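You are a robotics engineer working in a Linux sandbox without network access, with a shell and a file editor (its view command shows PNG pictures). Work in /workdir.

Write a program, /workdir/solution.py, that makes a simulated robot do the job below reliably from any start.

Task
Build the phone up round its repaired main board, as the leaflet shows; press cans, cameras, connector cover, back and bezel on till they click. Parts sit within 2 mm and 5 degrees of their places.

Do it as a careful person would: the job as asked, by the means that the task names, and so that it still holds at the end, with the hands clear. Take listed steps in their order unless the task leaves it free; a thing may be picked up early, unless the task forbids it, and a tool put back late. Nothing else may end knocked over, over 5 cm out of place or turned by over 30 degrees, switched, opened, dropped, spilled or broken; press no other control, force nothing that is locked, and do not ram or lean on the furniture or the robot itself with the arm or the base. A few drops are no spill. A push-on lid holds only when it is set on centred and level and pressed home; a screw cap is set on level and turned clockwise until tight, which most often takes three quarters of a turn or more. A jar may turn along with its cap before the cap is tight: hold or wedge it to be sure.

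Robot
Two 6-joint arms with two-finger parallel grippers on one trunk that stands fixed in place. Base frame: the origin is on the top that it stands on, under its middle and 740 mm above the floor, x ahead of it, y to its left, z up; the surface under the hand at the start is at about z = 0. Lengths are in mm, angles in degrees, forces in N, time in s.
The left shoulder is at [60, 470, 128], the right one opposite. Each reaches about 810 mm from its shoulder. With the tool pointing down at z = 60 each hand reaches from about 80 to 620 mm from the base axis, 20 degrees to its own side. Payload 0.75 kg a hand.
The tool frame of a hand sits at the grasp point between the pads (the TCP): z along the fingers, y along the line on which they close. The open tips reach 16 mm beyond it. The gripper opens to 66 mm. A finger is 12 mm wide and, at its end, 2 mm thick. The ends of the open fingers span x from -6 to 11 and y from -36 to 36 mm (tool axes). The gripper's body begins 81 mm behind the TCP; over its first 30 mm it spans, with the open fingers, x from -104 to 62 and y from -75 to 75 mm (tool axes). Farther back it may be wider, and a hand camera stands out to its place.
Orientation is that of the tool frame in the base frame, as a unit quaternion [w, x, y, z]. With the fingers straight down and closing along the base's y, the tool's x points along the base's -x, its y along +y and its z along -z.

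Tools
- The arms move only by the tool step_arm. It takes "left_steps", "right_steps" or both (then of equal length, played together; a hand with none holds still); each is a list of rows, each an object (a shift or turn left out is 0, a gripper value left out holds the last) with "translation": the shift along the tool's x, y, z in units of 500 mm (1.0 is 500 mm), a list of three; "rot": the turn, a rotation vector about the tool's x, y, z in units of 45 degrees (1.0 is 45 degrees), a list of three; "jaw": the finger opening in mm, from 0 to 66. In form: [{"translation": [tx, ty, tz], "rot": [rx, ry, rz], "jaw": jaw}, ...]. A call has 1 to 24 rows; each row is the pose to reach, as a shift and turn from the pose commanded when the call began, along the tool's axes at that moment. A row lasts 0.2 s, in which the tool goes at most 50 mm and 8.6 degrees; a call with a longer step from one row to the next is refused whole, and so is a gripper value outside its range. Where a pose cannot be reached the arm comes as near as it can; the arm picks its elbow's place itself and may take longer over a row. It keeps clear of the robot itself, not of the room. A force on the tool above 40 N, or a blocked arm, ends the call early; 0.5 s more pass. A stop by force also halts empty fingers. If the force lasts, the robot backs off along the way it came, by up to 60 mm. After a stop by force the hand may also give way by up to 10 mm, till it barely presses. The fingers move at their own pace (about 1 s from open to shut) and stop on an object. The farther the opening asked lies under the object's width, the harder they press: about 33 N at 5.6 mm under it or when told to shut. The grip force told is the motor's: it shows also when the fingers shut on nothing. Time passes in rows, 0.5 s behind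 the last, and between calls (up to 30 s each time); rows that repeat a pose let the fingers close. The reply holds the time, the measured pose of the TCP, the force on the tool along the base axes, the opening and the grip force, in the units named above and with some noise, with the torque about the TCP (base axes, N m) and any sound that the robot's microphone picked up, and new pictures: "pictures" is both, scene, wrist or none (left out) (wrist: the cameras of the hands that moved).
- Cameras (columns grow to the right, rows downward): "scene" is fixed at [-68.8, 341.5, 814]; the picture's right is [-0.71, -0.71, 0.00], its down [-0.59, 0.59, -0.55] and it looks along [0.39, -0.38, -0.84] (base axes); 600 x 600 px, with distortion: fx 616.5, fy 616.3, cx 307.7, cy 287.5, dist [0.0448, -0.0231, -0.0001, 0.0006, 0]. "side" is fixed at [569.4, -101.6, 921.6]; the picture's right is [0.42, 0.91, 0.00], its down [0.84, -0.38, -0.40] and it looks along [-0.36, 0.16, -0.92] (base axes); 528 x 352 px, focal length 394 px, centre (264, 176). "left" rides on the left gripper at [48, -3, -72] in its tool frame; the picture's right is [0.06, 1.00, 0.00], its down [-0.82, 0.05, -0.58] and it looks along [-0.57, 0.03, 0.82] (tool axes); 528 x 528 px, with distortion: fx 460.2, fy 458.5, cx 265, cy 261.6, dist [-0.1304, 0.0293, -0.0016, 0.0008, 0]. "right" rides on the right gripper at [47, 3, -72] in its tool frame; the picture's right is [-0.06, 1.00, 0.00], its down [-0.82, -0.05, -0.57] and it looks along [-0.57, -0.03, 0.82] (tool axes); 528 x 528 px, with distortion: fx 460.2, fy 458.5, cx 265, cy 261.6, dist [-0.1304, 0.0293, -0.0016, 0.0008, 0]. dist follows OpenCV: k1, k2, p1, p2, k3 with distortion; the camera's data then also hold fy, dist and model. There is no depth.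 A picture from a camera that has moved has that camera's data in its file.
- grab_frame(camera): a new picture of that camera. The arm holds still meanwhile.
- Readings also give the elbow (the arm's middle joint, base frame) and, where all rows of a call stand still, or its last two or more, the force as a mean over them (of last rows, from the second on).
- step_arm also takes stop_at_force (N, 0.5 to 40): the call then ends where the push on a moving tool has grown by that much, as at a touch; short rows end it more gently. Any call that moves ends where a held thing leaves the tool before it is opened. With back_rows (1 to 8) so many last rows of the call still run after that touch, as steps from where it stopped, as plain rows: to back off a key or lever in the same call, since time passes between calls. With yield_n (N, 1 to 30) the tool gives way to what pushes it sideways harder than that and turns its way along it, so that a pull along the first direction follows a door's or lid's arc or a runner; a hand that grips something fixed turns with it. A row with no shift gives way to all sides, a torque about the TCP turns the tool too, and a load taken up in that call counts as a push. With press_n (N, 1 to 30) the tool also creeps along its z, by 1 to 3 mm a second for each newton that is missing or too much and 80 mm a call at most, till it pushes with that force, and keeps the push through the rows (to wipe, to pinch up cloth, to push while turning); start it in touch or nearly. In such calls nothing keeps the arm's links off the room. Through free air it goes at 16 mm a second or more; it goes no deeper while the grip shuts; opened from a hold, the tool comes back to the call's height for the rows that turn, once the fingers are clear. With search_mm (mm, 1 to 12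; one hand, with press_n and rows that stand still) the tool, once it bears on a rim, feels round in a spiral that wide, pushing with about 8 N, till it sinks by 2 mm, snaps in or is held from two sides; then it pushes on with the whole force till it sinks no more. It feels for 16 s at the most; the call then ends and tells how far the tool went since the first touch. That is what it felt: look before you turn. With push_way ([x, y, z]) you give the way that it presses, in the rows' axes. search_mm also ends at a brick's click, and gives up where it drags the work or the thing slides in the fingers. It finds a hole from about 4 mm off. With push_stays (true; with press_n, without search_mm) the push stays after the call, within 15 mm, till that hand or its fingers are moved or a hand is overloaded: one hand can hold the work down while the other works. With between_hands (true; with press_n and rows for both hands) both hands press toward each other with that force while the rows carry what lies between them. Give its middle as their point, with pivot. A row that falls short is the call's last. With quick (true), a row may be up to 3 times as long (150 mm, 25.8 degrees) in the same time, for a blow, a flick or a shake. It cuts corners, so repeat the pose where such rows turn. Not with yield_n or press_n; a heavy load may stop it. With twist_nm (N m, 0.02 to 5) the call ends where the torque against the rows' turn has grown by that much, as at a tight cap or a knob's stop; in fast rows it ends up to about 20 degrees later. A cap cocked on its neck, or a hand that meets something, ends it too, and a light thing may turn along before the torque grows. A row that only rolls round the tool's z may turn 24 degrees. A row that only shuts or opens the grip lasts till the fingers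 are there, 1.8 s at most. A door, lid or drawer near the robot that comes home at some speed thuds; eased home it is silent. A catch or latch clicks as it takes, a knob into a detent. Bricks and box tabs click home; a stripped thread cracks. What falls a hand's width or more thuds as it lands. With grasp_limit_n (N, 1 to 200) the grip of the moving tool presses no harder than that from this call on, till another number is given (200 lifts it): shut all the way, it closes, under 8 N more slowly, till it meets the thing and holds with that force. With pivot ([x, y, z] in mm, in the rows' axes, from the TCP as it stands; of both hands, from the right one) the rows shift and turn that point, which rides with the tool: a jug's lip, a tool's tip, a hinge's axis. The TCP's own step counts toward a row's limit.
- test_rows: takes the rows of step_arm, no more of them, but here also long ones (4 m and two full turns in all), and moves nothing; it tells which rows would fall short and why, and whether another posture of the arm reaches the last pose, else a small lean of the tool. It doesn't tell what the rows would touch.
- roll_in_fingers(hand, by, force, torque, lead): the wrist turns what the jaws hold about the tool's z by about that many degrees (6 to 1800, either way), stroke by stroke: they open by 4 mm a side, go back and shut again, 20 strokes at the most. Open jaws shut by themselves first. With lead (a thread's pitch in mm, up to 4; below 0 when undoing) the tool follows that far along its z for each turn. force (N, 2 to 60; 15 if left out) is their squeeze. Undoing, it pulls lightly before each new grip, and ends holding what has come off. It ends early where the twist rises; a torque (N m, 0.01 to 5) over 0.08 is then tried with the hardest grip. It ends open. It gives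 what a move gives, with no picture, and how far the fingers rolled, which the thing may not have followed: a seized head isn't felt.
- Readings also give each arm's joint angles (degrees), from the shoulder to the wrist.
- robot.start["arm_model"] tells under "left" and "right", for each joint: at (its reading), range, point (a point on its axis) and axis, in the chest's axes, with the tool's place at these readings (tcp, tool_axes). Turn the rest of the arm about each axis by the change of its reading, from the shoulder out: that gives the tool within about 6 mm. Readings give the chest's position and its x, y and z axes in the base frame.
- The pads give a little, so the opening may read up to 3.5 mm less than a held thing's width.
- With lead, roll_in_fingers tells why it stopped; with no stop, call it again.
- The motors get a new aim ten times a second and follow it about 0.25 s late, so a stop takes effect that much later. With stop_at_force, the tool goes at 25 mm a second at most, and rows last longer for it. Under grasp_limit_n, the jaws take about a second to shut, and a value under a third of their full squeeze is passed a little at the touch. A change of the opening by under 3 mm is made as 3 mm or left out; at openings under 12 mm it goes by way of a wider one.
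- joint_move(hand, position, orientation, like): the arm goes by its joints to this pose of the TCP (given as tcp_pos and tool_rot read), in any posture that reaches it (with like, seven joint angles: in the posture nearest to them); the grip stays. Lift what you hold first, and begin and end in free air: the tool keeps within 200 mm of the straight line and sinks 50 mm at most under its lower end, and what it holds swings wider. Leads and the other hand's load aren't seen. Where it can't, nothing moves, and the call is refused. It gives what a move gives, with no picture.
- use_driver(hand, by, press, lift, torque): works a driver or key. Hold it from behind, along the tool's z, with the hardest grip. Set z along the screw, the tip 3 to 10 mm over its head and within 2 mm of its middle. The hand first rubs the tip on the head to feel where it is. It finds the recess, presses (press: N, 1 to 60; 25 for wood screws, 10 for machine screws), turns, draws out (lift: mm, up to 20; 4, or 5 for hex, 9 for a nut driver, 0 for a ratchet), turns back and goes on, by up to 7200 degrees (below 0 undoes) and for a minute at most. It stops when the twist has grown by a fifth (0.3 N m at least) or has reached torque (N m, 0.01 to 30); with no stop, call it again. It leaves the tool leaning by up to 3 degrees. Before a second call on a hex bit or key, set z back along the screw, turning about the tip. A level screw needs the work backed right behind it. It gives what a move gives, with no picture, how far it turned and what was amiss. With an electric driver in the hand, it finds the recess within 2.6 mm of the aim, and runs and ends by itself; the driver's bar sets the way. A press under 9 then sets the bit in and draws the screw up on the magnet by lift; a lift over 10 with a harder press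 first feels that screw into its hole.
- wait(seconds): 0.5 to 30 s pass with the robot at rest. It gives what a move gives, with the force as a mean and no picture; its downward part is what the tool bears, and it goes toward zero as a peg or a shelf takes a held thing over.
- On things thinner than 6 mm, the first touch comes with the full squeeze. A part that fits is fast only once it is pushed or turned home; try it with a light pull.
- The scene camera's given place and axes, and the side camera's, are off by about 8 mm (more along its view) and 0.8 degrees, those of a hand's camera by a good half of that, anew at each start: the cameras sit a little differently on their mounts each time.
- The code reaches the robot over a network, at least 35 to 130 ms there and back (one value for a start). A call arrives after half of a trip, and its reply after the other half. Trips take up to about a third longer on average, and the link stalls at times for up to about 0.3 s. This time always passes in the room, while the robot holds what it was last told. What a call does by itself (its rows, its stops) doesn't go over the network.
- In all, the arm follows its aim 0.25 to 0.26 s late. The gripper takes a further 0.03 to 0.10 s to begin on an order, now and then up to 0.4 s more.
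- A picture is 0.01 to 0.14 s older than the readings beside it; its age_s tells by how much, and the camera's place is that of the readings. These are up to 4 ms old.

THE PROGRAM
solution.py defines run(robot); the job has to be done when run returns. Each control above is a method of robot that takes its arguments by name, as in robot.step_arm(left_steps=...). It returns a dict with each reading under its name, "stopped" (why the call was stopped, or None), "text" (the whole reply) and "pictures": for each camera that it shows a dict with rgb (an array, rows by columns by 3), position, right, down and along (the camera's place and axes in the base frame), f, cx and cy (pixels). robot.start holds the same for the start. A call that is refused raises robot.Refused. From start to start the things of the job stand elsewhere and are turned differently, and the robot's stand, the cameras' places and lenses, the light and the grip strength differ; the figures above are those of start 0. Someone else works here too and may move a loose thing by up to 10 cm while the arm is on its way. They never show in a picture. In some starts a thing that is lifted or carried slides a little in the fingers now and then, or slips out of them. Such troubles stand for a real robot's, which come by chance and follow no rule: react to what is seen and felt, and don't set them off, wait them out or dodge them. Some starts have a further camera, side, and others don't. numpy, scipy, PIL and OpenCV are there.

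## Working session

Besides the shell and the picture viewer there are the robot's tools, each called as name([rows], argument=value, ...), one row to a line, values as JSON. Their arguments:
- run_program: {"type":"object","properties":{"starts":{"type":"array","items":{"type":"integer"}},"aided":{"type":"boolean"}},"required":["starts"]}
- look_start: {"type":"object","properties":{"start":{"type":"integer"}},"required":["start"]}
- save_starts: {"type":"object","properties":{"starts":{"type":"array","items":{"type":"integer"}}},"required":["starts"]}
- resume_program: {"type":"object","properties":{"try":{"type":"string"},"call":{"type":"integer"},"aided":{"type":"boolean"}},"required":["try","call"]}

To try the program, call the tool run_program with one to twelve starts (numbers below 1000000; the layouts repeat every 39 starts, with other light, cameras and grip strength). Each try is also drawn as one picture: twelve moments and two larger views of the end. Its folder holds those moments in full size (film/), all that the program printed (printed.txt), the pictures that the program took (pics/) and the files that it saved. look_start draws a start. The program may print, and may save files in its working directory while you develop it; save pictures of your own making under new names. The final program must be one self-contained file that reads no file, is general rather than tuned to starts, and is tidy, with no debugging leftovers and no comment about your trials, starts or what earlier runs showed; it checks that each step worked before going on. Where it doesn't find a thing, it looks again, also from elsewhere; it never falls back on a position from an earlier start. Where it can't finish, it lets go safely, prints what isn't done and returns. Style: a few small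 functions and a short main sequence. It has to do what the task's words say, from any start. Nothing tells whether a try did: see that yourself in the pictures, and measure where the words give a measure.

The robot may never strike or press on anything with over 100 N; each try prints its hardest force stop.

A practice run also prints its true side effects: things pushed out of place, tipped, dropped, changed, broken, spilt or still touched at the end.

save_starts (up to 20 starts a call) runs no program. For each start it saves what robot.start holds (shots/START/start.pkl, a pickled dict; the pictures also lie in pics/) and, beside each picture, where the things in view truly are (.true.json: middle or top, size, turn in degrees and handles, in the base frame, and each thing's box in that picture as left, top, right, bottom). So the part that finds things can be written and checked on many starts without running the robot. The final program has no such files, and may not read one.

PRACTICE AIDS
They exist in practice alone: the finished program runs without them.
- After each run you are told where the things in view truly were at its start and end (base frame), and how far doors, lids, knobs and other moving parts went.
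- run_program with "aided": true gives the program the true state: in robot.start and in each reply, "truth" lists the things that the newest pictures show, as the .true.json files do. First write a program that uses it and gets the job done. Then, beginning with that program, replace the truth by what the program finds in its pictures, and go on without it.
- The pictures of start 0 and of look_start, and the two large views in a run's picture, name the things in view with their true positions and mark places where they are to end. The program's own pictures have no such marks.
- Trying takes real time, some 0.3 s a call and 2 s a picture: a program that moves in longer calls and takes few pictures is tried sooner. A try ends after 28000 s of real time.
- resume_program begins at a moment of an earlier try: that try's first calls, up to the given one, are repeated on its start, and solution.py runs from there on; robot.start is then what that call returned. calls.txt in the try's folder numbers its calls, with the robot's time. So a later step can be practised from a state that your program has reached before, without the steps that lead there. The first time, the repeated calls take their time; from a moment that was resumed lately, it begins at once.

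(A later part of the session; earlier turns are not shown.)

run_program(starts=[157,158,159,160,161,162,163,164,165,166])

```text
start 157: the program ran to its end; ended at 1921 s after 1271 calls; force stops 0; side effects: none; picture: runs/065_start157/film.png
truly, at the start (base frame, mm): repaired main board middle [245.0, 223.0, 16.0], turned -103.0 degrees; phone earpiece middle [344.0, 116.0, 15.0], turned -103.0 degrees; coin motor middle [227.0, 145.0, 15.0], turned -103.0 degrees; loudspeaker box middle [416.0, 190.0, 16.0], turned -103.0 degrees; small charging board middle [401.0, 121.0, 15.0], turned -103.0 degrees; flat phone battery middle [242.0, -165.0, 15.0], turned -102.0 degrees; charging coil plate middle [320.0, -182.0, 13.0], turned -102.0 degrees; sim card carrier middle [406.0, -188.0, 15.0], turned -102.0 degrees; large shield can middle [310.0, 218.0, 14.0], turned -103.0 degrees; small shield can middle [300.0, 174.0, 14.0], turned -103.0 degrees; connector cover middle [290.0, 128.0, 14.0], turned -103.0 degrees; large camera middle [364.0, 206.0, 15.0], turned -103.0 degrees; small camera middle [354.0, 163.0, 15.0], turned -103.0 degrees; teal phone back middle [271.0, -269.0, 14.0], turned -102.0 degrees; camera bezel middle [396.0, -259.0, 14.0], turned -102.0 degrees; open phone frame middle [308.0, 0.0, 27.0], turned -90.0 degrees
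truly, at the end (base frame, mm): repaired main board middle [349.0, 1.0, 28.0], turned -90.0 degrees; loudspeaker box middle [247.0, 17.0, 28.0], turned -90.0 degrees; small charging board middle [247.0, -11.0, 27.0], turned -90.0 degrees; flat phone battery middle [301.0, 0.0, 27.0], turned -90.0 degrees; charging coil plate middle [301.0, 0.0, 30.0], turned -90.0 degrees; large shield can middle [354.0, 0.0, 27.0], turned -90.0 degrees; small shield can middle [345.0, -19.0, 27.0], turned -90.0 degrees; connector cover middle [335.0, 0.0, 27.0], turned -90.0 degrees; large camera middle [358.0, 20.0, 28.0], turned -90.0 degrees; teal phone back middle [308.0, 0.0, 32.0], turned -90.0 degrees; camera bezel middle [350.0, 19.0, 34.0], turned -91.0 degrees; black spacer middle [293.0, -477.0, 10.0], turned -90.0 degrees; small heat pad middle [225.0, -503.0, 10.0], turned -90.0 degrees; thumb nut middle [341.0, -477.0, 12.0], turned -90.0 degrees; black spacer middle [293.0, -522.0, 10.0], turned -90.0 degrees; wide parts board middle [310.0, -231.0, 7.0], turned -102.0 degrees
BAD placed bezel on back [-0.29  0.65  0.58  0.74 -0.04 -4.83]
The phone is built up.

start 158: the program ran to its end; ended at 1897 s after 1212 calls; force stops 0; side effects: none; picture: runs/065_start158/film.png
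truly, at the start (base frame, mm): repaired main board middle [119.0, 145.0, 16.0], turned -68.0 degrees; phone earpiece middle [262.0, 113.0, 15.0], turned -68.0 degrees; coin motor middle [149.0, 71.0, 15.0], turned -68.0 degrees; loudspeaker box middle [280.0, 215.0, 16.0], turned -68.0 degrees; small charging board middle [306.0, 150.0, 15.0], turned -68.0 degrees; flat phone battery middle [258.0, -213.0, 15.0], turned -105.0 degrees; charging coil plate middle [335.0, -234.0, 13.0], turned -105.0 degrees; sim card carrier middle [420.0, -245.0, 15.0], turned -105.0 degrees; large shield can middle [176.0, 179.0, 14.0], turned -68.0 degrees; small shield can middle [193.0, 137.0, 14.0], turned -68.0 degrees; connector cover middle [211.0, 93.0, 14.0], turned -68.0 degrees; large camera middle [227.0, 199.0, 15.0], turned -68.0 degrees; small camera middle [244.0, 158.0, 15.0], turned -68.0 degrees; teal phone back middle [281.0, -318.0, 14.0], turned -105.0 degrees; camera bezel middle [406.0, -315.0, 14.0], turned -105.0 degrees; open phone frame middle [308.0, -50.0, 27.0], turned -90.0 degrees
truly, at the end (base frame, mm): repaired main board middle [348.0, -51.0, 28.0], turned -90.0 degrees; phone earpiece middle [374.0, -51.0, 27.0], turned -90.0 degrees; coin motor middle [266.0, -34.0, 27.0], turned -91.0 degrees; loudspeaker box middle [246.0, -33.0, 28.0], turned -90.0 degrees; small charging board middle [247.0, -63.0, 27.0], turned -91.0 degrees; flat phone battery middle [301.0, -51.0, 27.0], turned -90.0 degrees; charging coil plate middle [302.0, -50.0, 30.0], turned -90.0 degrees; sim card carrier middle [265.0, -69.0, 27.0], turned -90.0 degrees; large shield can middle [353.0, -52.0, 27.0], turned -90.0 degrees; small shield can middle [344.0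, -71.0, 27.0], turned -89.0 degrees; connector cover middle [335.0, -52.0, 27.0], turned -90.0 degrees; large camera middle [358.0, -32.0, 28.0], turned -90.0 degrees; small camera middle [341.0, -32.0, 28.0], turned -88.0 degrees; teal phone back middle [308.0, -50.0, 32.0], turned -90.0 degrees; camera bezel middle [350.0, -31.0, 34.0], turned -90.0 degrees; wide parts board middle [322.0, -282.0, 7.0], turned -105.0 degrees
regrip connector cover 19.6 [-0.57  0.11 -1.6 ]
The phone is built up.

start 159: the program ran to its end; ended at 1891 s after 1237 calls; force stops 0; side effects: none; picture: runs/065_start159/film.png
truly, at the start (base frame, mm): repaired main board middle [154.0, 217.0, 16.0], turned -116.0 degrees; phone earpiece middle [225.0, 89.0, 15.0], turned -116.0 degrees; coin motor middle [119.0, 145.0, 15.0], turned -116.0 degrees; loudspeaker box middle [313.0, 144.0, 16.0], turned -116.0 degrees; small charging board middle [282.0, 81.0, 15.0], turned -116.0 degrees; flat phone battery middle [246.0, -191.0, 15.0], turned -106.0 degrees; charging coil plate middle [322.0, -214.0, 13.0], turned -106.0 degrees; sim card carrier middle [407.0, -226.0, 15.0], turned -106.0 degrees; large shield can middle [217.0, 197.0, 14.0], turned -116.0 degrees; small shield can middle [197.0, 157.0, 14.0], turned -116.0 degrees; connector cover middle [176.0, 114.0, 14.0], turned -116.0 degrees; large camera middle [266.0, 173.0, 15.0], turned -116.0 degrees; small camera middle [246.0, 132.0, 15.0], turned -116.0 degrees; teal phone back middle [267.0, -296.0, 14.0], turned -106.0 degrees; camera bezel middle [392.0, -296.0, 14.0], turned -106.0 degrees; open phone frame middle [308.0, -50.0, 27.0], turned -90.0 degrees
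truly, at the end (base frame, mm): repaired main board middle [348.0, -51.0, 28.0], turned -90.0 degrees; phone earpiece middle [374.0, -50.0, 27.0], turned -90.0 degrees; coin motor middle [266.0, -34.0, 27.0], turned -90.0 degrees; loudspeaker box middle [246.0, -33.0, 28.0], turned -90.0 degrees; small charging board middle [246.0, -63.0, 27.0], turned -90.0 degrees; flat phone battery middle [301.0, -50.0, 27.0], turned -90.0 degrees; charging coil plate middle [301.0, -51.0, 30.0], turned -90.0 degrees; large shield can middle [353.0, -52.0, 27.0], turned -90.0 degrees; small shield can middle [344.0, -71.0, 27.0], turned -90.0 degrees; connector cover middle [335.0, -52.0, 27.0], turned -90.0 degrees; large camera middle [357.0, -32.0, 28.0], turned -91.0 degrees; small camera middle [340.0, -32.0, 28.0], turned -91.0 degrees; teal phone back middle [308.0, -50.0, 32.0], turned -90.0 degrees; camera bezel middle [349.0, -32.0, 34.0], turned -90.0 degrees; wide parts board middle [308.0, -262.0, 7.0], turned -106.0 degrees; black spacer middle [293.0, -527.0, 10.0], turned -90.0 degrees
The phone is built up.

start 160: the program ran to its end; ended at 1753 s after 1202 calls; force stops 0; side effects: none; picture: runs/065_start160/film.png
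truly, at the start (base frame, mm): repaired main board middle [163.0, 141.0, 16.0], turned -78.0 degrees; phone earpiece middle [298.0, 85.0, 15.0], turned -78.0 degrees; coin motor middle [180.0, 63.0, 15.0], turned -78.0 degrees; loudspeaker box middle [333.0, 183.0, 16.0], turned -78.0 degrees; small charging board middle [348.0, 114.0, 15.0], turned -78.0 degrees; flat phone battery middle [164.0, -175.0, 15.0], turned -87.0 degrees; charging coil plate middle [244.0, -171.0, 13.0], turned -87.0 degrees; sim card carrier middle [328.0, -155.0, 15.0], turned -87.0 degrees; large shield can middle [225.0, 164.0, 14.0], turned -78.0 degrees; small shield can middle [234.0, 120.0, 14.0], turned -78.0 degrees; connector cover middle [244.0, 73.0, 14.0], turned -78.0 degrees; large camera middle [278.0, 176.0, 15.0], turned -78.0 degrees; small camera middle [288.0, 132.0, 15.0], turned -78.0 degrees; teal phone back middle [219.0, -267.0, 14.0], turned -87.0 degrees; camera bezel middle [337.0, -227.0, 14.0], turned -87.0 degrees; open phone frame middle [308.0, -50.0, 27.0], turned -90.0 degrees
truly, at the end (base frame, mm): repaired main board middle [348.0, -51.0, 28.0], turned -90.0 degrees; phone earpiece middle [374.0, -50.0, 27.0], turned -89.0 degrees; coin motor middle [266.0, -33.0, 27.0], turned -90.0 degrees; loudspeaker box middle [247.0, -32.0, 28.0], turned -90.0 degrees; small charging board middle [246.0, -62.0, 27.0], turned -91.0 degrees; flat phone battery middle [301.0, -50.0, 27.0], turned -90.0 degrees; charging coil plate middle [302.0, -50.0, 30.0], turned -90.0 degrees; sim card carrier middle [265.0, -70.0, 27.0], turned -90.0 degrees; large shield can middle [353.0, -52.0, 27.0], turned -90.0 degrees; small shield can middle [344.0, -71.0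, 27.0], turned -90.0 degrees; connector cover middle [335.0, -52.0, 27.0], turned -90.0 degrees; large camera middle [357.0, -32.0, 28.0], turned -90.0 degrees; small camera middle [340.0, -32.0, 28.0], turned -90.0 degrees; teal phone back middle [308.0, -50.0, 32.0], turned -90.0 degrees; camera bezel middle [350.0, -32.0, 34.0], turned -90.0 degrees; black spacer middle [293.0, -527.0, 10.0], turned -90.0 degrees
The phone is built up.

start 161: the program ran to its end; ended at 1866 s after 1235 calls; force stops 0; side effects: none; picture: runs/065_start161/film.png
truly, at the start (base frame, mm): repaired main board middle [215.0, 150.0, 16.0], turned -91.0 degrees; phone earpiece middle [334.0, 66.0, 15.0], turned -91.0 degrees; coin motor middle [214.0, 70.0, 15.0], turned -91.0 degrees; loudspeaker box middle [390.0, 153.0, 16.0], turned -91.0 degrees; small charging board middle [390.0, 83.0, 15.0], turned -91.0 degrees; flat phone battery middle [167.0, -189.0, 15.0], turned -81.0 degrees; charging coil plate middle [246.0, -177.0, 13.0], turned -81.0 degrees; sim card carrier middle [328.0, -151.0, 15.0], turned -81.0 degrees; large shield can middle [280.0, 159.0, 14.0], turned -91.0 degrees; small shield can middle [280.0, 114.0, 14.0], turned -91.0 degrees; connector cover middle [279.0, 66.0, 14.0], turned -91.0 degrees; large camera middle [335.0, 159.0, 15.0], turned -91.0 degrees; small camera middle [335.0, 114.0, 15.0], turned -91.0 degrees; teal phone back middle [232.0, -275.0, 14.0], turned -81.0 degrees; camera bezel middle [345.0, -222.0, 14.0], turned -81.0 degrees; open phone frame middle [308.0, -50.0, 27.0], turned -90.0 degrees
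truly, at the end (base frame, mm): repaired main board middle [348.0, -51.0, 28.0], turned -90.0 degrees; phone earpiece middle [374.0, -51.0, 27.0], turned -90.0 degrees; loudspeaker box middle [247.0, -32.0, 28.0], turned -90.0 degrees; small charging board middle [246.0, -62.0, 27.0], turned -90.0 degrees; flat phone battery middle [301.0, -50.0, 27.0], turned -90.0 degrees; charging coil plate middle [301.0, -50.0, 30.0], turned -90.0 degrees; sim card carrier middle [265.0, -70.0, 27.0], turned -90.0 degrees; large shield can middle [353.0, -52.0, 27.0], turned -90.0 degrees; small shield can middle [344.0, -71.0, 27.0], turned -90.0 degrees; connector cover middle [335.0, -52.0, 27.0], turned -90.0 degrees; large camera middle [357.0, -32.0, 28.0], turned -90.0 degrees; small camera middle [340.0, -32.0, 28.0], turned -90.0 degrees; teal phone back middle [308.0, -50.0, 32.0], turned -90.0 degrees; camera bezel middle [349.0, -31.0, 34.0], turned -90.0 degrees; black spacer middle [293.0, -527.0, 10.0], turned -90.0 degrees; wide parts board middle [254.0, -226.0, 7.0], turned -81.0 degrees
The phone is built up.

start 162: the program ran to its end; ended at 2084 s after 1369 calls; force stops 0; side effects: none; picture: runs/065_start162/film.png
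truly, at the start (base frame, mm): repaired main board middle [180.0, 167.0, 16.0], turned -82.0 degrees; phone earpiece middle [310.0, 101.0, 15.0], turned -82.0 degrees; coin motor middle [190.0, 88.0, 15.0], turned -82.0 degrees; loudspeaker box middle [352.0, 195.0, 16.0], turned -82.0 degrees; small charging board middle [362.0, 126.0, 15.0], turned -82.0 degrees; flat phone battery middle [158.0, -258.0, 15.0], turned -72.0 degrees; charging coil plate middle [234.0, -234.0, 13.0], turned -72.0 degrees; sim card carrier middle [312.0, -197.0, 15.0], turned -72.0 degrees; large shield can middle [243.0, 185.0, 14.0], turned -82.0 degrees; small shield can middle [249.0, 141.0, 14.0], turned -82.0 degrees; connector cover middle [255.0, 93.0, 14.0], turned -82.0 degrees; large camera middle [297.0, 193.0, 15.0], turned -82.0 degrees; small camera middle [303.0, 148.0, 15.0], turned -82.0 degrees; teal phone back middle [235.0, -334.0, 14.0], turned -72.0 degrees; camera bezel middle [338.0, -264.0, 14.0], turned -72.0 degrees; open phone frame middle [308.0, -50.0, 27.0], turned -90.0 degrees
truly, at the end (base frame, mm): repaired main board middle [349.0, -50.0, 28.0], turned -90.0 degrees; phone earpiece middle [374.0, -50.0, 27.0], turned -90.0 degrees; coin motor middle [266.0, -34.0, 27.0], turned -90.0 degrees; loudspeaker box middle [247.0, -33.0, 28.0], turned -90.0 degrees; small charging board middle [247.0, -62.0, 27.0], turned -90.0 degrees; flat phone battery middle [301.0, -50.0, 27.0], turned -90.0 degrees; charging coil plate middle [301.0, -50.0, 30.0], turned -90.0 degrees; sim card carrier middle [265.0, -70.0, 27.0], turned -90.0 degrees; large shield can middle [354.0, -51.0, 27.0], turned -91.0 degrees; small shield can middle [345.0, -70.0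, 27.0], turned -90.0 degrees; connector cover middle [335.0, -51.0, 27.0], turned -90.0 degrees; large camera middle [358.0, -31.0, 28.0], turned -90.0 degrees; small camera middle [341.0, -31.0, 28.0], turned -90.0 degrees; teal phone back middle [308.0, -50.0, 32.0], turned -90.0 degrees; camera bezel middle [350.0, -31.0, 34.0], turned -90.0 degrees; wide parts board middle [250.0, -282.0, 7.0], turned -72.0 degrees
regrip bezel 16.5 [-0.06 -0.26 -1.35]
The phone is built up.

start 163: the program ran to its end; ended at 1857 s after 1255 calls; force stops 0; side effects: none; picture: runs/065_start163/film.png
truly, at the start (base frame, mm): repaired main board middle [219.0, 160.0, 16.0], turned -95.0 degrees; phone earpiece middle [331.0, 68.0, 15.0], turned -95.0 degrees; coin motor middle [212.0, 80.0, 15.0], turned -95.0 degrees; loudspeaker box middle [393.0, 151.0, 16.0], turned -95.0 degrees; small charging board middle [388.0, 81.0, 15.0], turned -95.0 degrees; flat phone battery middle [216.0, -193.0, 15.0], turned -102.0 degrees; charging coil plate middle [295.0, -209.0, 13.0], turned -102.0 degrees; sim card carrier middle [380.0, -215.0, 15.0], turned -102.0 degrees; large shield can middle [284.0, 165.0, 14.0], turned -95.0 degrees; small shield can middle [281.0, 120.0, 14.0], turned -95.0 degrees; connector cover middle [277.0, 72.0, 14.0], turned -95.0 degrees; large camera middle [339.0, 160.0, 15.0], turned -95.0 degrees; small camera middle [335.0, 115.0, 15.0], turned -95.0 degrees; teal phone back middle [246.0, -296.0, 14.0], turned -102.0 degrees; camera bezel middle [370.0, -287.0, 14.0], turned -102.0 degrees; open phone frame middle [358.0, -50.0, 27.0], turned -90.0 degrees
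truly, at the end (base frame, mm): repaired main board middle [398.0, -51.0, 28.0], turned -90.0 degrees; phone earpiece middle [425.0, -50.0, 27.0], turned -90.0 degrees; coin motor middle [315.0, -33.0, 27.0], turned -90.0 degrees; loudspeaker box middle [297.0, -32.0, 28.0], turned -91.0 degrees; small charging board middle [296.0, -62.0, 27.0], turned -90.0 degrees; flat phone battery middle [351.0, -50.0, 27.0], turned -90.0 degrees; charging coil plate middle [352.0, -50.0, 30.0], turned -90.0 degrees; sim card carrier middle [315.0, -70.0, 27.0], turned -90.0 degrees; large shield can middle [403.0, -52.0, 27.0], turned -90.0 degrees; small shield can middle [394.0, -71.0, 27.0], turned -90.0 degrees; connector cover middle [385.0, -52.0, 27.0], turned -90.0 degrees; large camera middle [407.0, -32.0, 28.0], turned -91.0 degrees; small camera middle [390.0, -32.0, 28.0], turned -90.0 degrees; teal phone back middle [358.0, -50.0, 32.0], turned -90.0 degrees; camera bezel middle [400.0, -32.0, 34.0], turned -90.0 degrees; wide parts board middle [284.0, -258.0, 7.0], turned -102.0 degrees
BAD placed earpiece on frame [ -0.33  -2.97  -0.78 -12.49   2.71   5.01]
The phone is built up.

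start 164: the program ran to its end; ended at 2071 s after 1429 calls; force stops 0; side effects: none; picture: runs/065_start164/film.png
truly, at the start (base frame, mm): repaired main board middle [187.0, 149.0, 16.0], turned -68.0 degrees; phone earpiece middle [330.0, 116.0, 15.0], turned -68.0 degrees; coin motor middle [217.0, 75.0, 15.0], turned -68.0 degrees; loudspeaker box middle [348.0, 218.0, 16.0], turned -68.0 degrees; small charging board middle [374.0, 153.0, 15.0], turned -68.0 degrees; flat phone battery middle [194.0, -181.0, 15.0], turned -118.0 degrees; charging coil plate middle [264.0, -219.0, 13.0], turned -118.0 degrees; sim card carrier middle [345.0, -248.0, 15.0], turned -118.0 degrees; large shield can middle [244.0, 182.0, 14.0], turned -68.0 degrees; small shield can middle [261.0, 140.0, 14.0], turned -68.0 degrees; connector cover middle [278.0, 96.0, 14.0], turned -68.0 degrees; large camera middle [295.0, 203.0, 15.0], turned -68.0 degrees; small camera middle [312.0, 161.0, 15.0], turned -68.0 degrees; teal phone back middle [193.0, -288.0, 14.0], turned -118.0 degrees; camera bezel middle [315.0, -314.0, 14.0], turned -118.0 degrees; open phone frame middle [308.0, -50.0, 27.0], turned -90.0 degrees
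truly, at the end (base frame, mm): repaired main board middle [348.0, -50.0, 28.0], turned -90.0 degrees; phone earpiece middle [374.0, -50.0, 27.0], turned -90.0 degrees; coin motor middle [265.0, -33.0, 27.0], turned -90.0 degrees; loudspeaker box middle [246.0, -33.0, 28.0], turned -90.0 degrees; small charging board middle [247.0, -62.0, 27.0], turned -90.0 degrees; flat phone battery middle [302.0, -50.0, 27.0], turned -90.0 degrees; charging coil plate middle [302.0, -50.0, 30.0], turned -90.0 degrees; large shield can middle [353.0, -51.0, 27.0], turned -90.0 degrees; small shield can middle [344.0, -70.0, 27.0], turned -90.0 degrees; connector cover middle [335.0, -51.0, 27.0], turned -90.0 degrees; large camera middle [357.0, -31.0, 28.0], turned -90.0 degrees; small camera middle [340.0, -31.0, 28.0], turned -90.0 degrees; teal phone back middle [308.0, -50.0, 32.0], turned -90.0 degrees; camera bezel middle [350.0, -32.0, 34.0], turned -90.0 degrees; wide parts board middle [241.0, -263.0, 7.0], turned -118.0 degrees; black spacer middle [293.0, -527.0, 10.0], turned -90.0 degrees
SIM carrier: it does not go into its slot
BAD placed SIM carrier on right mat [ 0.67  0.09 -0.4   0.19  0.04 -1.29]
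BAD pushed [ 0.3  0.   0.   0.  -0.   0. ]
The phone is built up.

start 165: the program ran to its end; ended at 1819 s after 1227 calls; force stops 1, the hardest at 40 N; side effects: none; picture: runs/065_start165/film.png
truly, at the start (base frame, mm): repaired main board middle [178.0, 158.0, 16.0], turned -86.0 degrees; phone earpiece middle [304.0, 84.0, 15.0], turned -86.0 degrees; coin motor middle [184.0, 79.0, 15.0], turned -86.0 degrees; loudspeaker box middle [353.0, 175.0, 16.0], turned -86.0 degrees; small charging board middle [357.0, 106.0, 15.0], turned -86.0 degrees; flat phone battery middle [156.0, -174.0, 15.0], turned -91.0 degrees; charging coil plate middle [236.0, -175.0, 13.0], turned -91.0 degrees; sim card carrier middle [321.0, -164.0, 15.0], turned -91.0 degrees; large shield can middle [243.0, 173.0, 14.0], turned -86.0 degrees; small shield can middle [246.0, 128.0, 14.0], turned -86.0 degrees; connector cover middle [249.0, 80.0, 14.0], turned -86.0 degrees; large camera middle [297.0, 177.0, 15.0], turned -86.0 degrees; small camera middle [301.0, 132.0, 15.0], turned -86.0 degrees; teal phone back middle [205.0, -269.0, 14.0], turned -91.0 degrees; camera bezel middle [325.0, -236.0, 14.0], turned -91.0 degrees; open phone frame middle [308.0, -50.0, 27.0], turned -90.0 degrees
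truly, at the end (base frame, mm): repaired main board middle [348.0, -51.0, 28.0], turned -90.0 degrees; phone earpiece middle [374.0, -50.0, 27.0], turned -90.0 degrees; coin motor middle [266.0, -34.0, 27.0], turned -91.0 degrees; loudspeaker box middle [247.0, -33.0, 28.0], turned -91.0 degrees; small charging board middle [247.0, -63.0, 27.0], turned -90.0 degrees; flat phone battery middle [301.0, -50.0, 27.0], turned -90.0 degrees; charging coil plate middle [301.0, -50.0, 30.0], turned -90.0 degrees; sim card carrier middle [265.0, -70.0, 27.0], turned -90.0 degrees; large shield can middle [353.0, -52.0, 27.0], turned -91.0 degrees; small shield can middle [344.0, -71.0, 27.0], turned -90.0 degrees; connector cover middle [335.0, -52.0, 27.0], turned -90.0 degrees; large camera middle [357.0, -32.0, 28.0], turned -91.0 degrees; small camera middle [340.0, -32.0, 28.0], turned -93.0 degrees; teal phone back middle [308.0, -50.0, 32.0], turned -90.0 degrees; camera bezel middle [350.0, -32.0, 34.0], turned -90.0 degrees; black spacer middle [293.0, -527.0, 10.0], turned -90.0 degrees
small camera: stopped in row 3 (right hand): the force on the tool passed its limit at 40 N (the readings are from after the stop)
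The phone is built up.

start 166: the program ran to its end; ended at 2086 s after 1395 calls; force stops 0; side effects: none; picture: runs/065_start166/film.png
truly, at the start (base frame, mm): repaired main board middle [238.0, 176.0, 16.0], turned -78.0 degrees; phone earpiece middle [373.0, 120.0, 15.0], turned -78.0 degrees; coin motor middle [255.0, 98.0, 15.0], turned -78.0 degrees; loudspeaker box middle [408.0, 217.0, 16.0], turned -78.0 degrees; small charging board middle [423.0, 149.0, 15.0], turned -78.0 degrees; flat phone battery middle [246.0, -150.0, 15.0], turned -82.0 degrees; charging coil plate middle [325.0, -139.0, 13.0], turned -82.0 degrees; sim card carrier middle [408.0, -116.0, 15.0], turned -82.0 degrees; large shield can middle [300.0, 199.0, 14.0], turned -78.0 degrees; small shield can middle [309.0, 155.0, 14.0], turned -78.0 degrees; connector cover middle [319.0, 108.0, 14.0], turned -78.0 degrees; large camera middle [353.0, 211.0, 15.0], turned -78.0 degrees; small camera middle [363.0, 167.0, 15.0], turned -78.0 degrees; teal phone back middle [308.0, -238.0, 14.0], turned -82.0 degrees; camera bezel middle [422.0, -187.0, 14.0], turned -82.0 degrees; open phone frame middle [358.0, 0.0, 27.0], turned -90.0 degrees
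truly, at the end (base frame, mm): repaired main board middle [399.0, 1.0, 28.0], turned -90.0 degrees; loudspeaker box middle [297.0, 18.0, 28.0], turned -89.0 degrees; small charging board middle [297.0, -12.0, 27.0], turned -89.0 degrees; flat phone battery middle [351.0, 1.0, 27.0], turned -90.0 degrees; charging coil plate middle [351.0, 1.0, 30.0], turned -90.0 degrees; sim card carrier middle [315.0, -19.0, 27.0], turned -90.0 degrees; large shield can middle [404.0, 0.0, 27.0], turned -90.0 degrees; small shield can middle [395.0, -19.0, 27.0], turned -91.0 degrees; connector cover middle [385.0, 0.0, 27.0], turned -90.0 degrees; large camera middle [408.0, 20.0, 28.0], turned -91.0 degrees; teal phone back middle [358.0, 0.0, 32.0], turned -90.0 degrees; camera bezel middle [399.0, 19.0, 34.0], turned -90.0 degrees; small heat pad middle [275.0, -503.0, 10.0], turned -90.0 degrees; black spacer middle [343.0, -477.0, 10.0], turned -90.0 degrees; thumb nut middle [391.0, -477.0, 12.0], turned -90.0 degrees; black spacer middle [343.0, -522.0, 10.0], turned -90.0 degrees
regrip SIM carrier 14.6 [ 1.11 -0.04 -0.89]
SIM carrier: it does not go into its slot
BAD placed SIM carrier on right mat [ 0.3  -0.23 -0.47 -0.06 -0.3  -0.09]
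The phone is built up.
```

```bash
cd /workdir && ls src && wc -l src/* && cat src/[0-8]*.py > solution.py && python3 -m py_compile solution.py && awk 'length>120' solution.py | wc -l && wc -l solution.py
```

```text
00_head.py
10_geom.py
30_vision.py
35_models.py
40_kin.py
50_arm.py
60_bench.py
65_find.py
70_parts.py
80_main.py
   21 src/00_head.py
  116 src/10_geom.py
  266 src/30_vision.py
   76 src/35_models.py
   48 src/40_kin.py
  232 src/50_arm.py
  185 src/60_bench.py
  100 src/65_find.py
  427 src/70_parts.py
  134 src/80_main.py
 1605 total
0
1605 solution.py
```

```bash
cd /workdir && cat src/00_head.py src/80_main.py
```

```text
"""Builds the phone up part by part, with the hand cameras guiding every pick and every placing."""
import re
from contextlib import contextmanager, suppress
from dataclasses import dataclass
from itertools import product

import cv2
import numpy as np
from numpy.linalg import inv, norm, solve
from scipy import fft
from scipy.linalg import block_diag
from scipy.optimize import linprog
from scipy.spatial.transform import Rotation


class Trouble(Exception):
    """A step did not work."""


class Hopeless(Exception):
    """Trying again will not help."""


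# ---------------------------------------------------------------- the job


def offset(world, part):
    """How far the part is from its seat."""
    return untwist(inv(pose(part.seat)) @ world.at(part.name, part.host))


def seated(world, part):
    """Whether the part lies in its place, or so that a push will take it there."""
    off = offset(world, part)
    if part.slides:
        return (np.abs(off) < (20, 2, 2, 10, 10, 10)).all()
    shift, proud = norm(off[:2]), off[2] + np.abs(twist(off)[2, :2]) @ (part.body.half - 1)
    return shift < 1.6 and shift + max(proud, 0) < part.leeway and abs(off[5]) < part.askew


def flush(world, part):
    """Whether the part is a thin plate that lies flat on the phone, near its seat."""
    off = offset(world, part)
    return part.thin and off[2] > -.8 and (np.abs(off) < (15, 15, 4, 6, 6, 12)).all()


def perched(world, part):
    """Whether the part has come down on the rim of its pocket."""
    return not part.clicks and (np.abs(offset(world, part)) < (3.5, 3.5, 5, 32, 32, 8)).all()


def stranded(bench, part):
    """Whether the part is a thin plate that lies too low for the fingers, but could be slid."""
    here = bench.world.at(part.name)
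    return part.thin and tilt_of(here) < STEEP and purchase(bench, part, here) < 1.5


def hidden(world, part):
    """Whether the carrier is so far in its slot that its card no longer shows."""
    return part.slides and seated(world, part) and offset(world, part)[0] < 10


def done(bench, part):
    return part.name in bench.fast if part.clicks or part.slides else seated(bench.world, part)


def fetch(bench, part):
    """Pick the part up and bring it to its seat, or first to its rest for a better grip."""
    arm, grip, (host, seat) = choose_grip(bench, part)
    ground = bench.under(part.name)
    bench.use(arm)
    pick(bench, part, grip)
    rise(arm, 28)
    bench.look(*ground)
    if part.slides and host == part.host:
        slide_in(bench, part)
    else:
        place(bench, part, host, seat)


def next_step(bench, part, taken):
    """The first step that suits the part's place, unless it has just failed three times running."""
    world = bench.world
    if part.slides:
        return push_in if seated(world, part) else fetch
    off = np.abs(offset(world, part))
    near = part.clicks and (off < (2.5, 2.5, 4, 8, 8, 30)).all()
    steps = {press: seated(world, part), square: near and flush(world, part),
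             drag: flush(world, part) or perched(world, part), spin: near and off[5] > part.askew,
             shove: not flush(world, part) and stranded(bench, part)}
    return next((step for step, suits in steps.items() if suits and taken[-3:] != [step] * 3), fetch)


def free_hand(bench, part):
    """Get clear of the work, and lay the part down if the hand still has it."""
    world, arm, name = bench.world, bench.arm, part.name
    taken, last = world.parent[name] == arm.tips, world.at(name)
    if not taken and arm.opening > 3:
        arm.grip(arm.opening + 4)
    arm.withdraw()
    if taken and arm.opening < arm.held - 4:
        world.put(name, None, last, np.zeros(6))
    elif taken:
        host, seat = part.rest if arm.side == part.side else part.home
        world.loosen(name, (.5, .5, 1, 3, 3, 2))
        bench.recheck(bench.under(host)[0])
        place(bench, part, host, seat)
    arm.grip(WIDE)


def recover(bench, part):
    """Free the hand and see anew where things are."""
    free_hand(bench, part)
    bench.recheck("jig")
    bench.world.loosen("frame", (.7, .7, 0, 0, 0, .7))
    for _ in bench.vantages(bench.world.at("frame")[:3, 3] + (0, 0, 25), 190):
        if "frame" not in bench.look("jig", "frame") and part.name != "back":  # which may lie on it and hide it
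            bench.world.loosen("frame", (2, 2, 2, 1.5, 1.5, 2))
    if part.name not in bench.fast and not hidden(bench.world, part):
        bench.use(bench.arms[part.side])
        bench.recheck(part.side + " mat")
        find(bench, part)


def install(bench, part):
    taken, astray = [], False
    for _ in range(16):
        try:
            if astray:
                recover(bench, part)
            astray = False
            if not done(bench, part):
                taken.append(next_step(bench, part, taken))
                taken[-1](bench, part)
            if done(bench, part):
                return
        except (Trouble, bench.robot.Refused) as trouble:
            print(f"{part.name}: {trouble}")
            astray = True
    free_hand(bench, part)
    raise Hopeless(f"the {part.name} would not go in")


def run(robot):
    bench, todo = Bench(robot), list(PARTS)
    try:
        bench.get_to_know()
        while todo:
            install(bench, todo[0])
            todo.pop(0)
        print("The phone is built up.")
    except (Trouble, Hopeless, robot.Refused) as reason:
        print(f"Not done, as {reason}:", ", ".join(part.name for part in todo))
    with suppress(Trouble, robot.Refused):
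        bench.arm.park()
```

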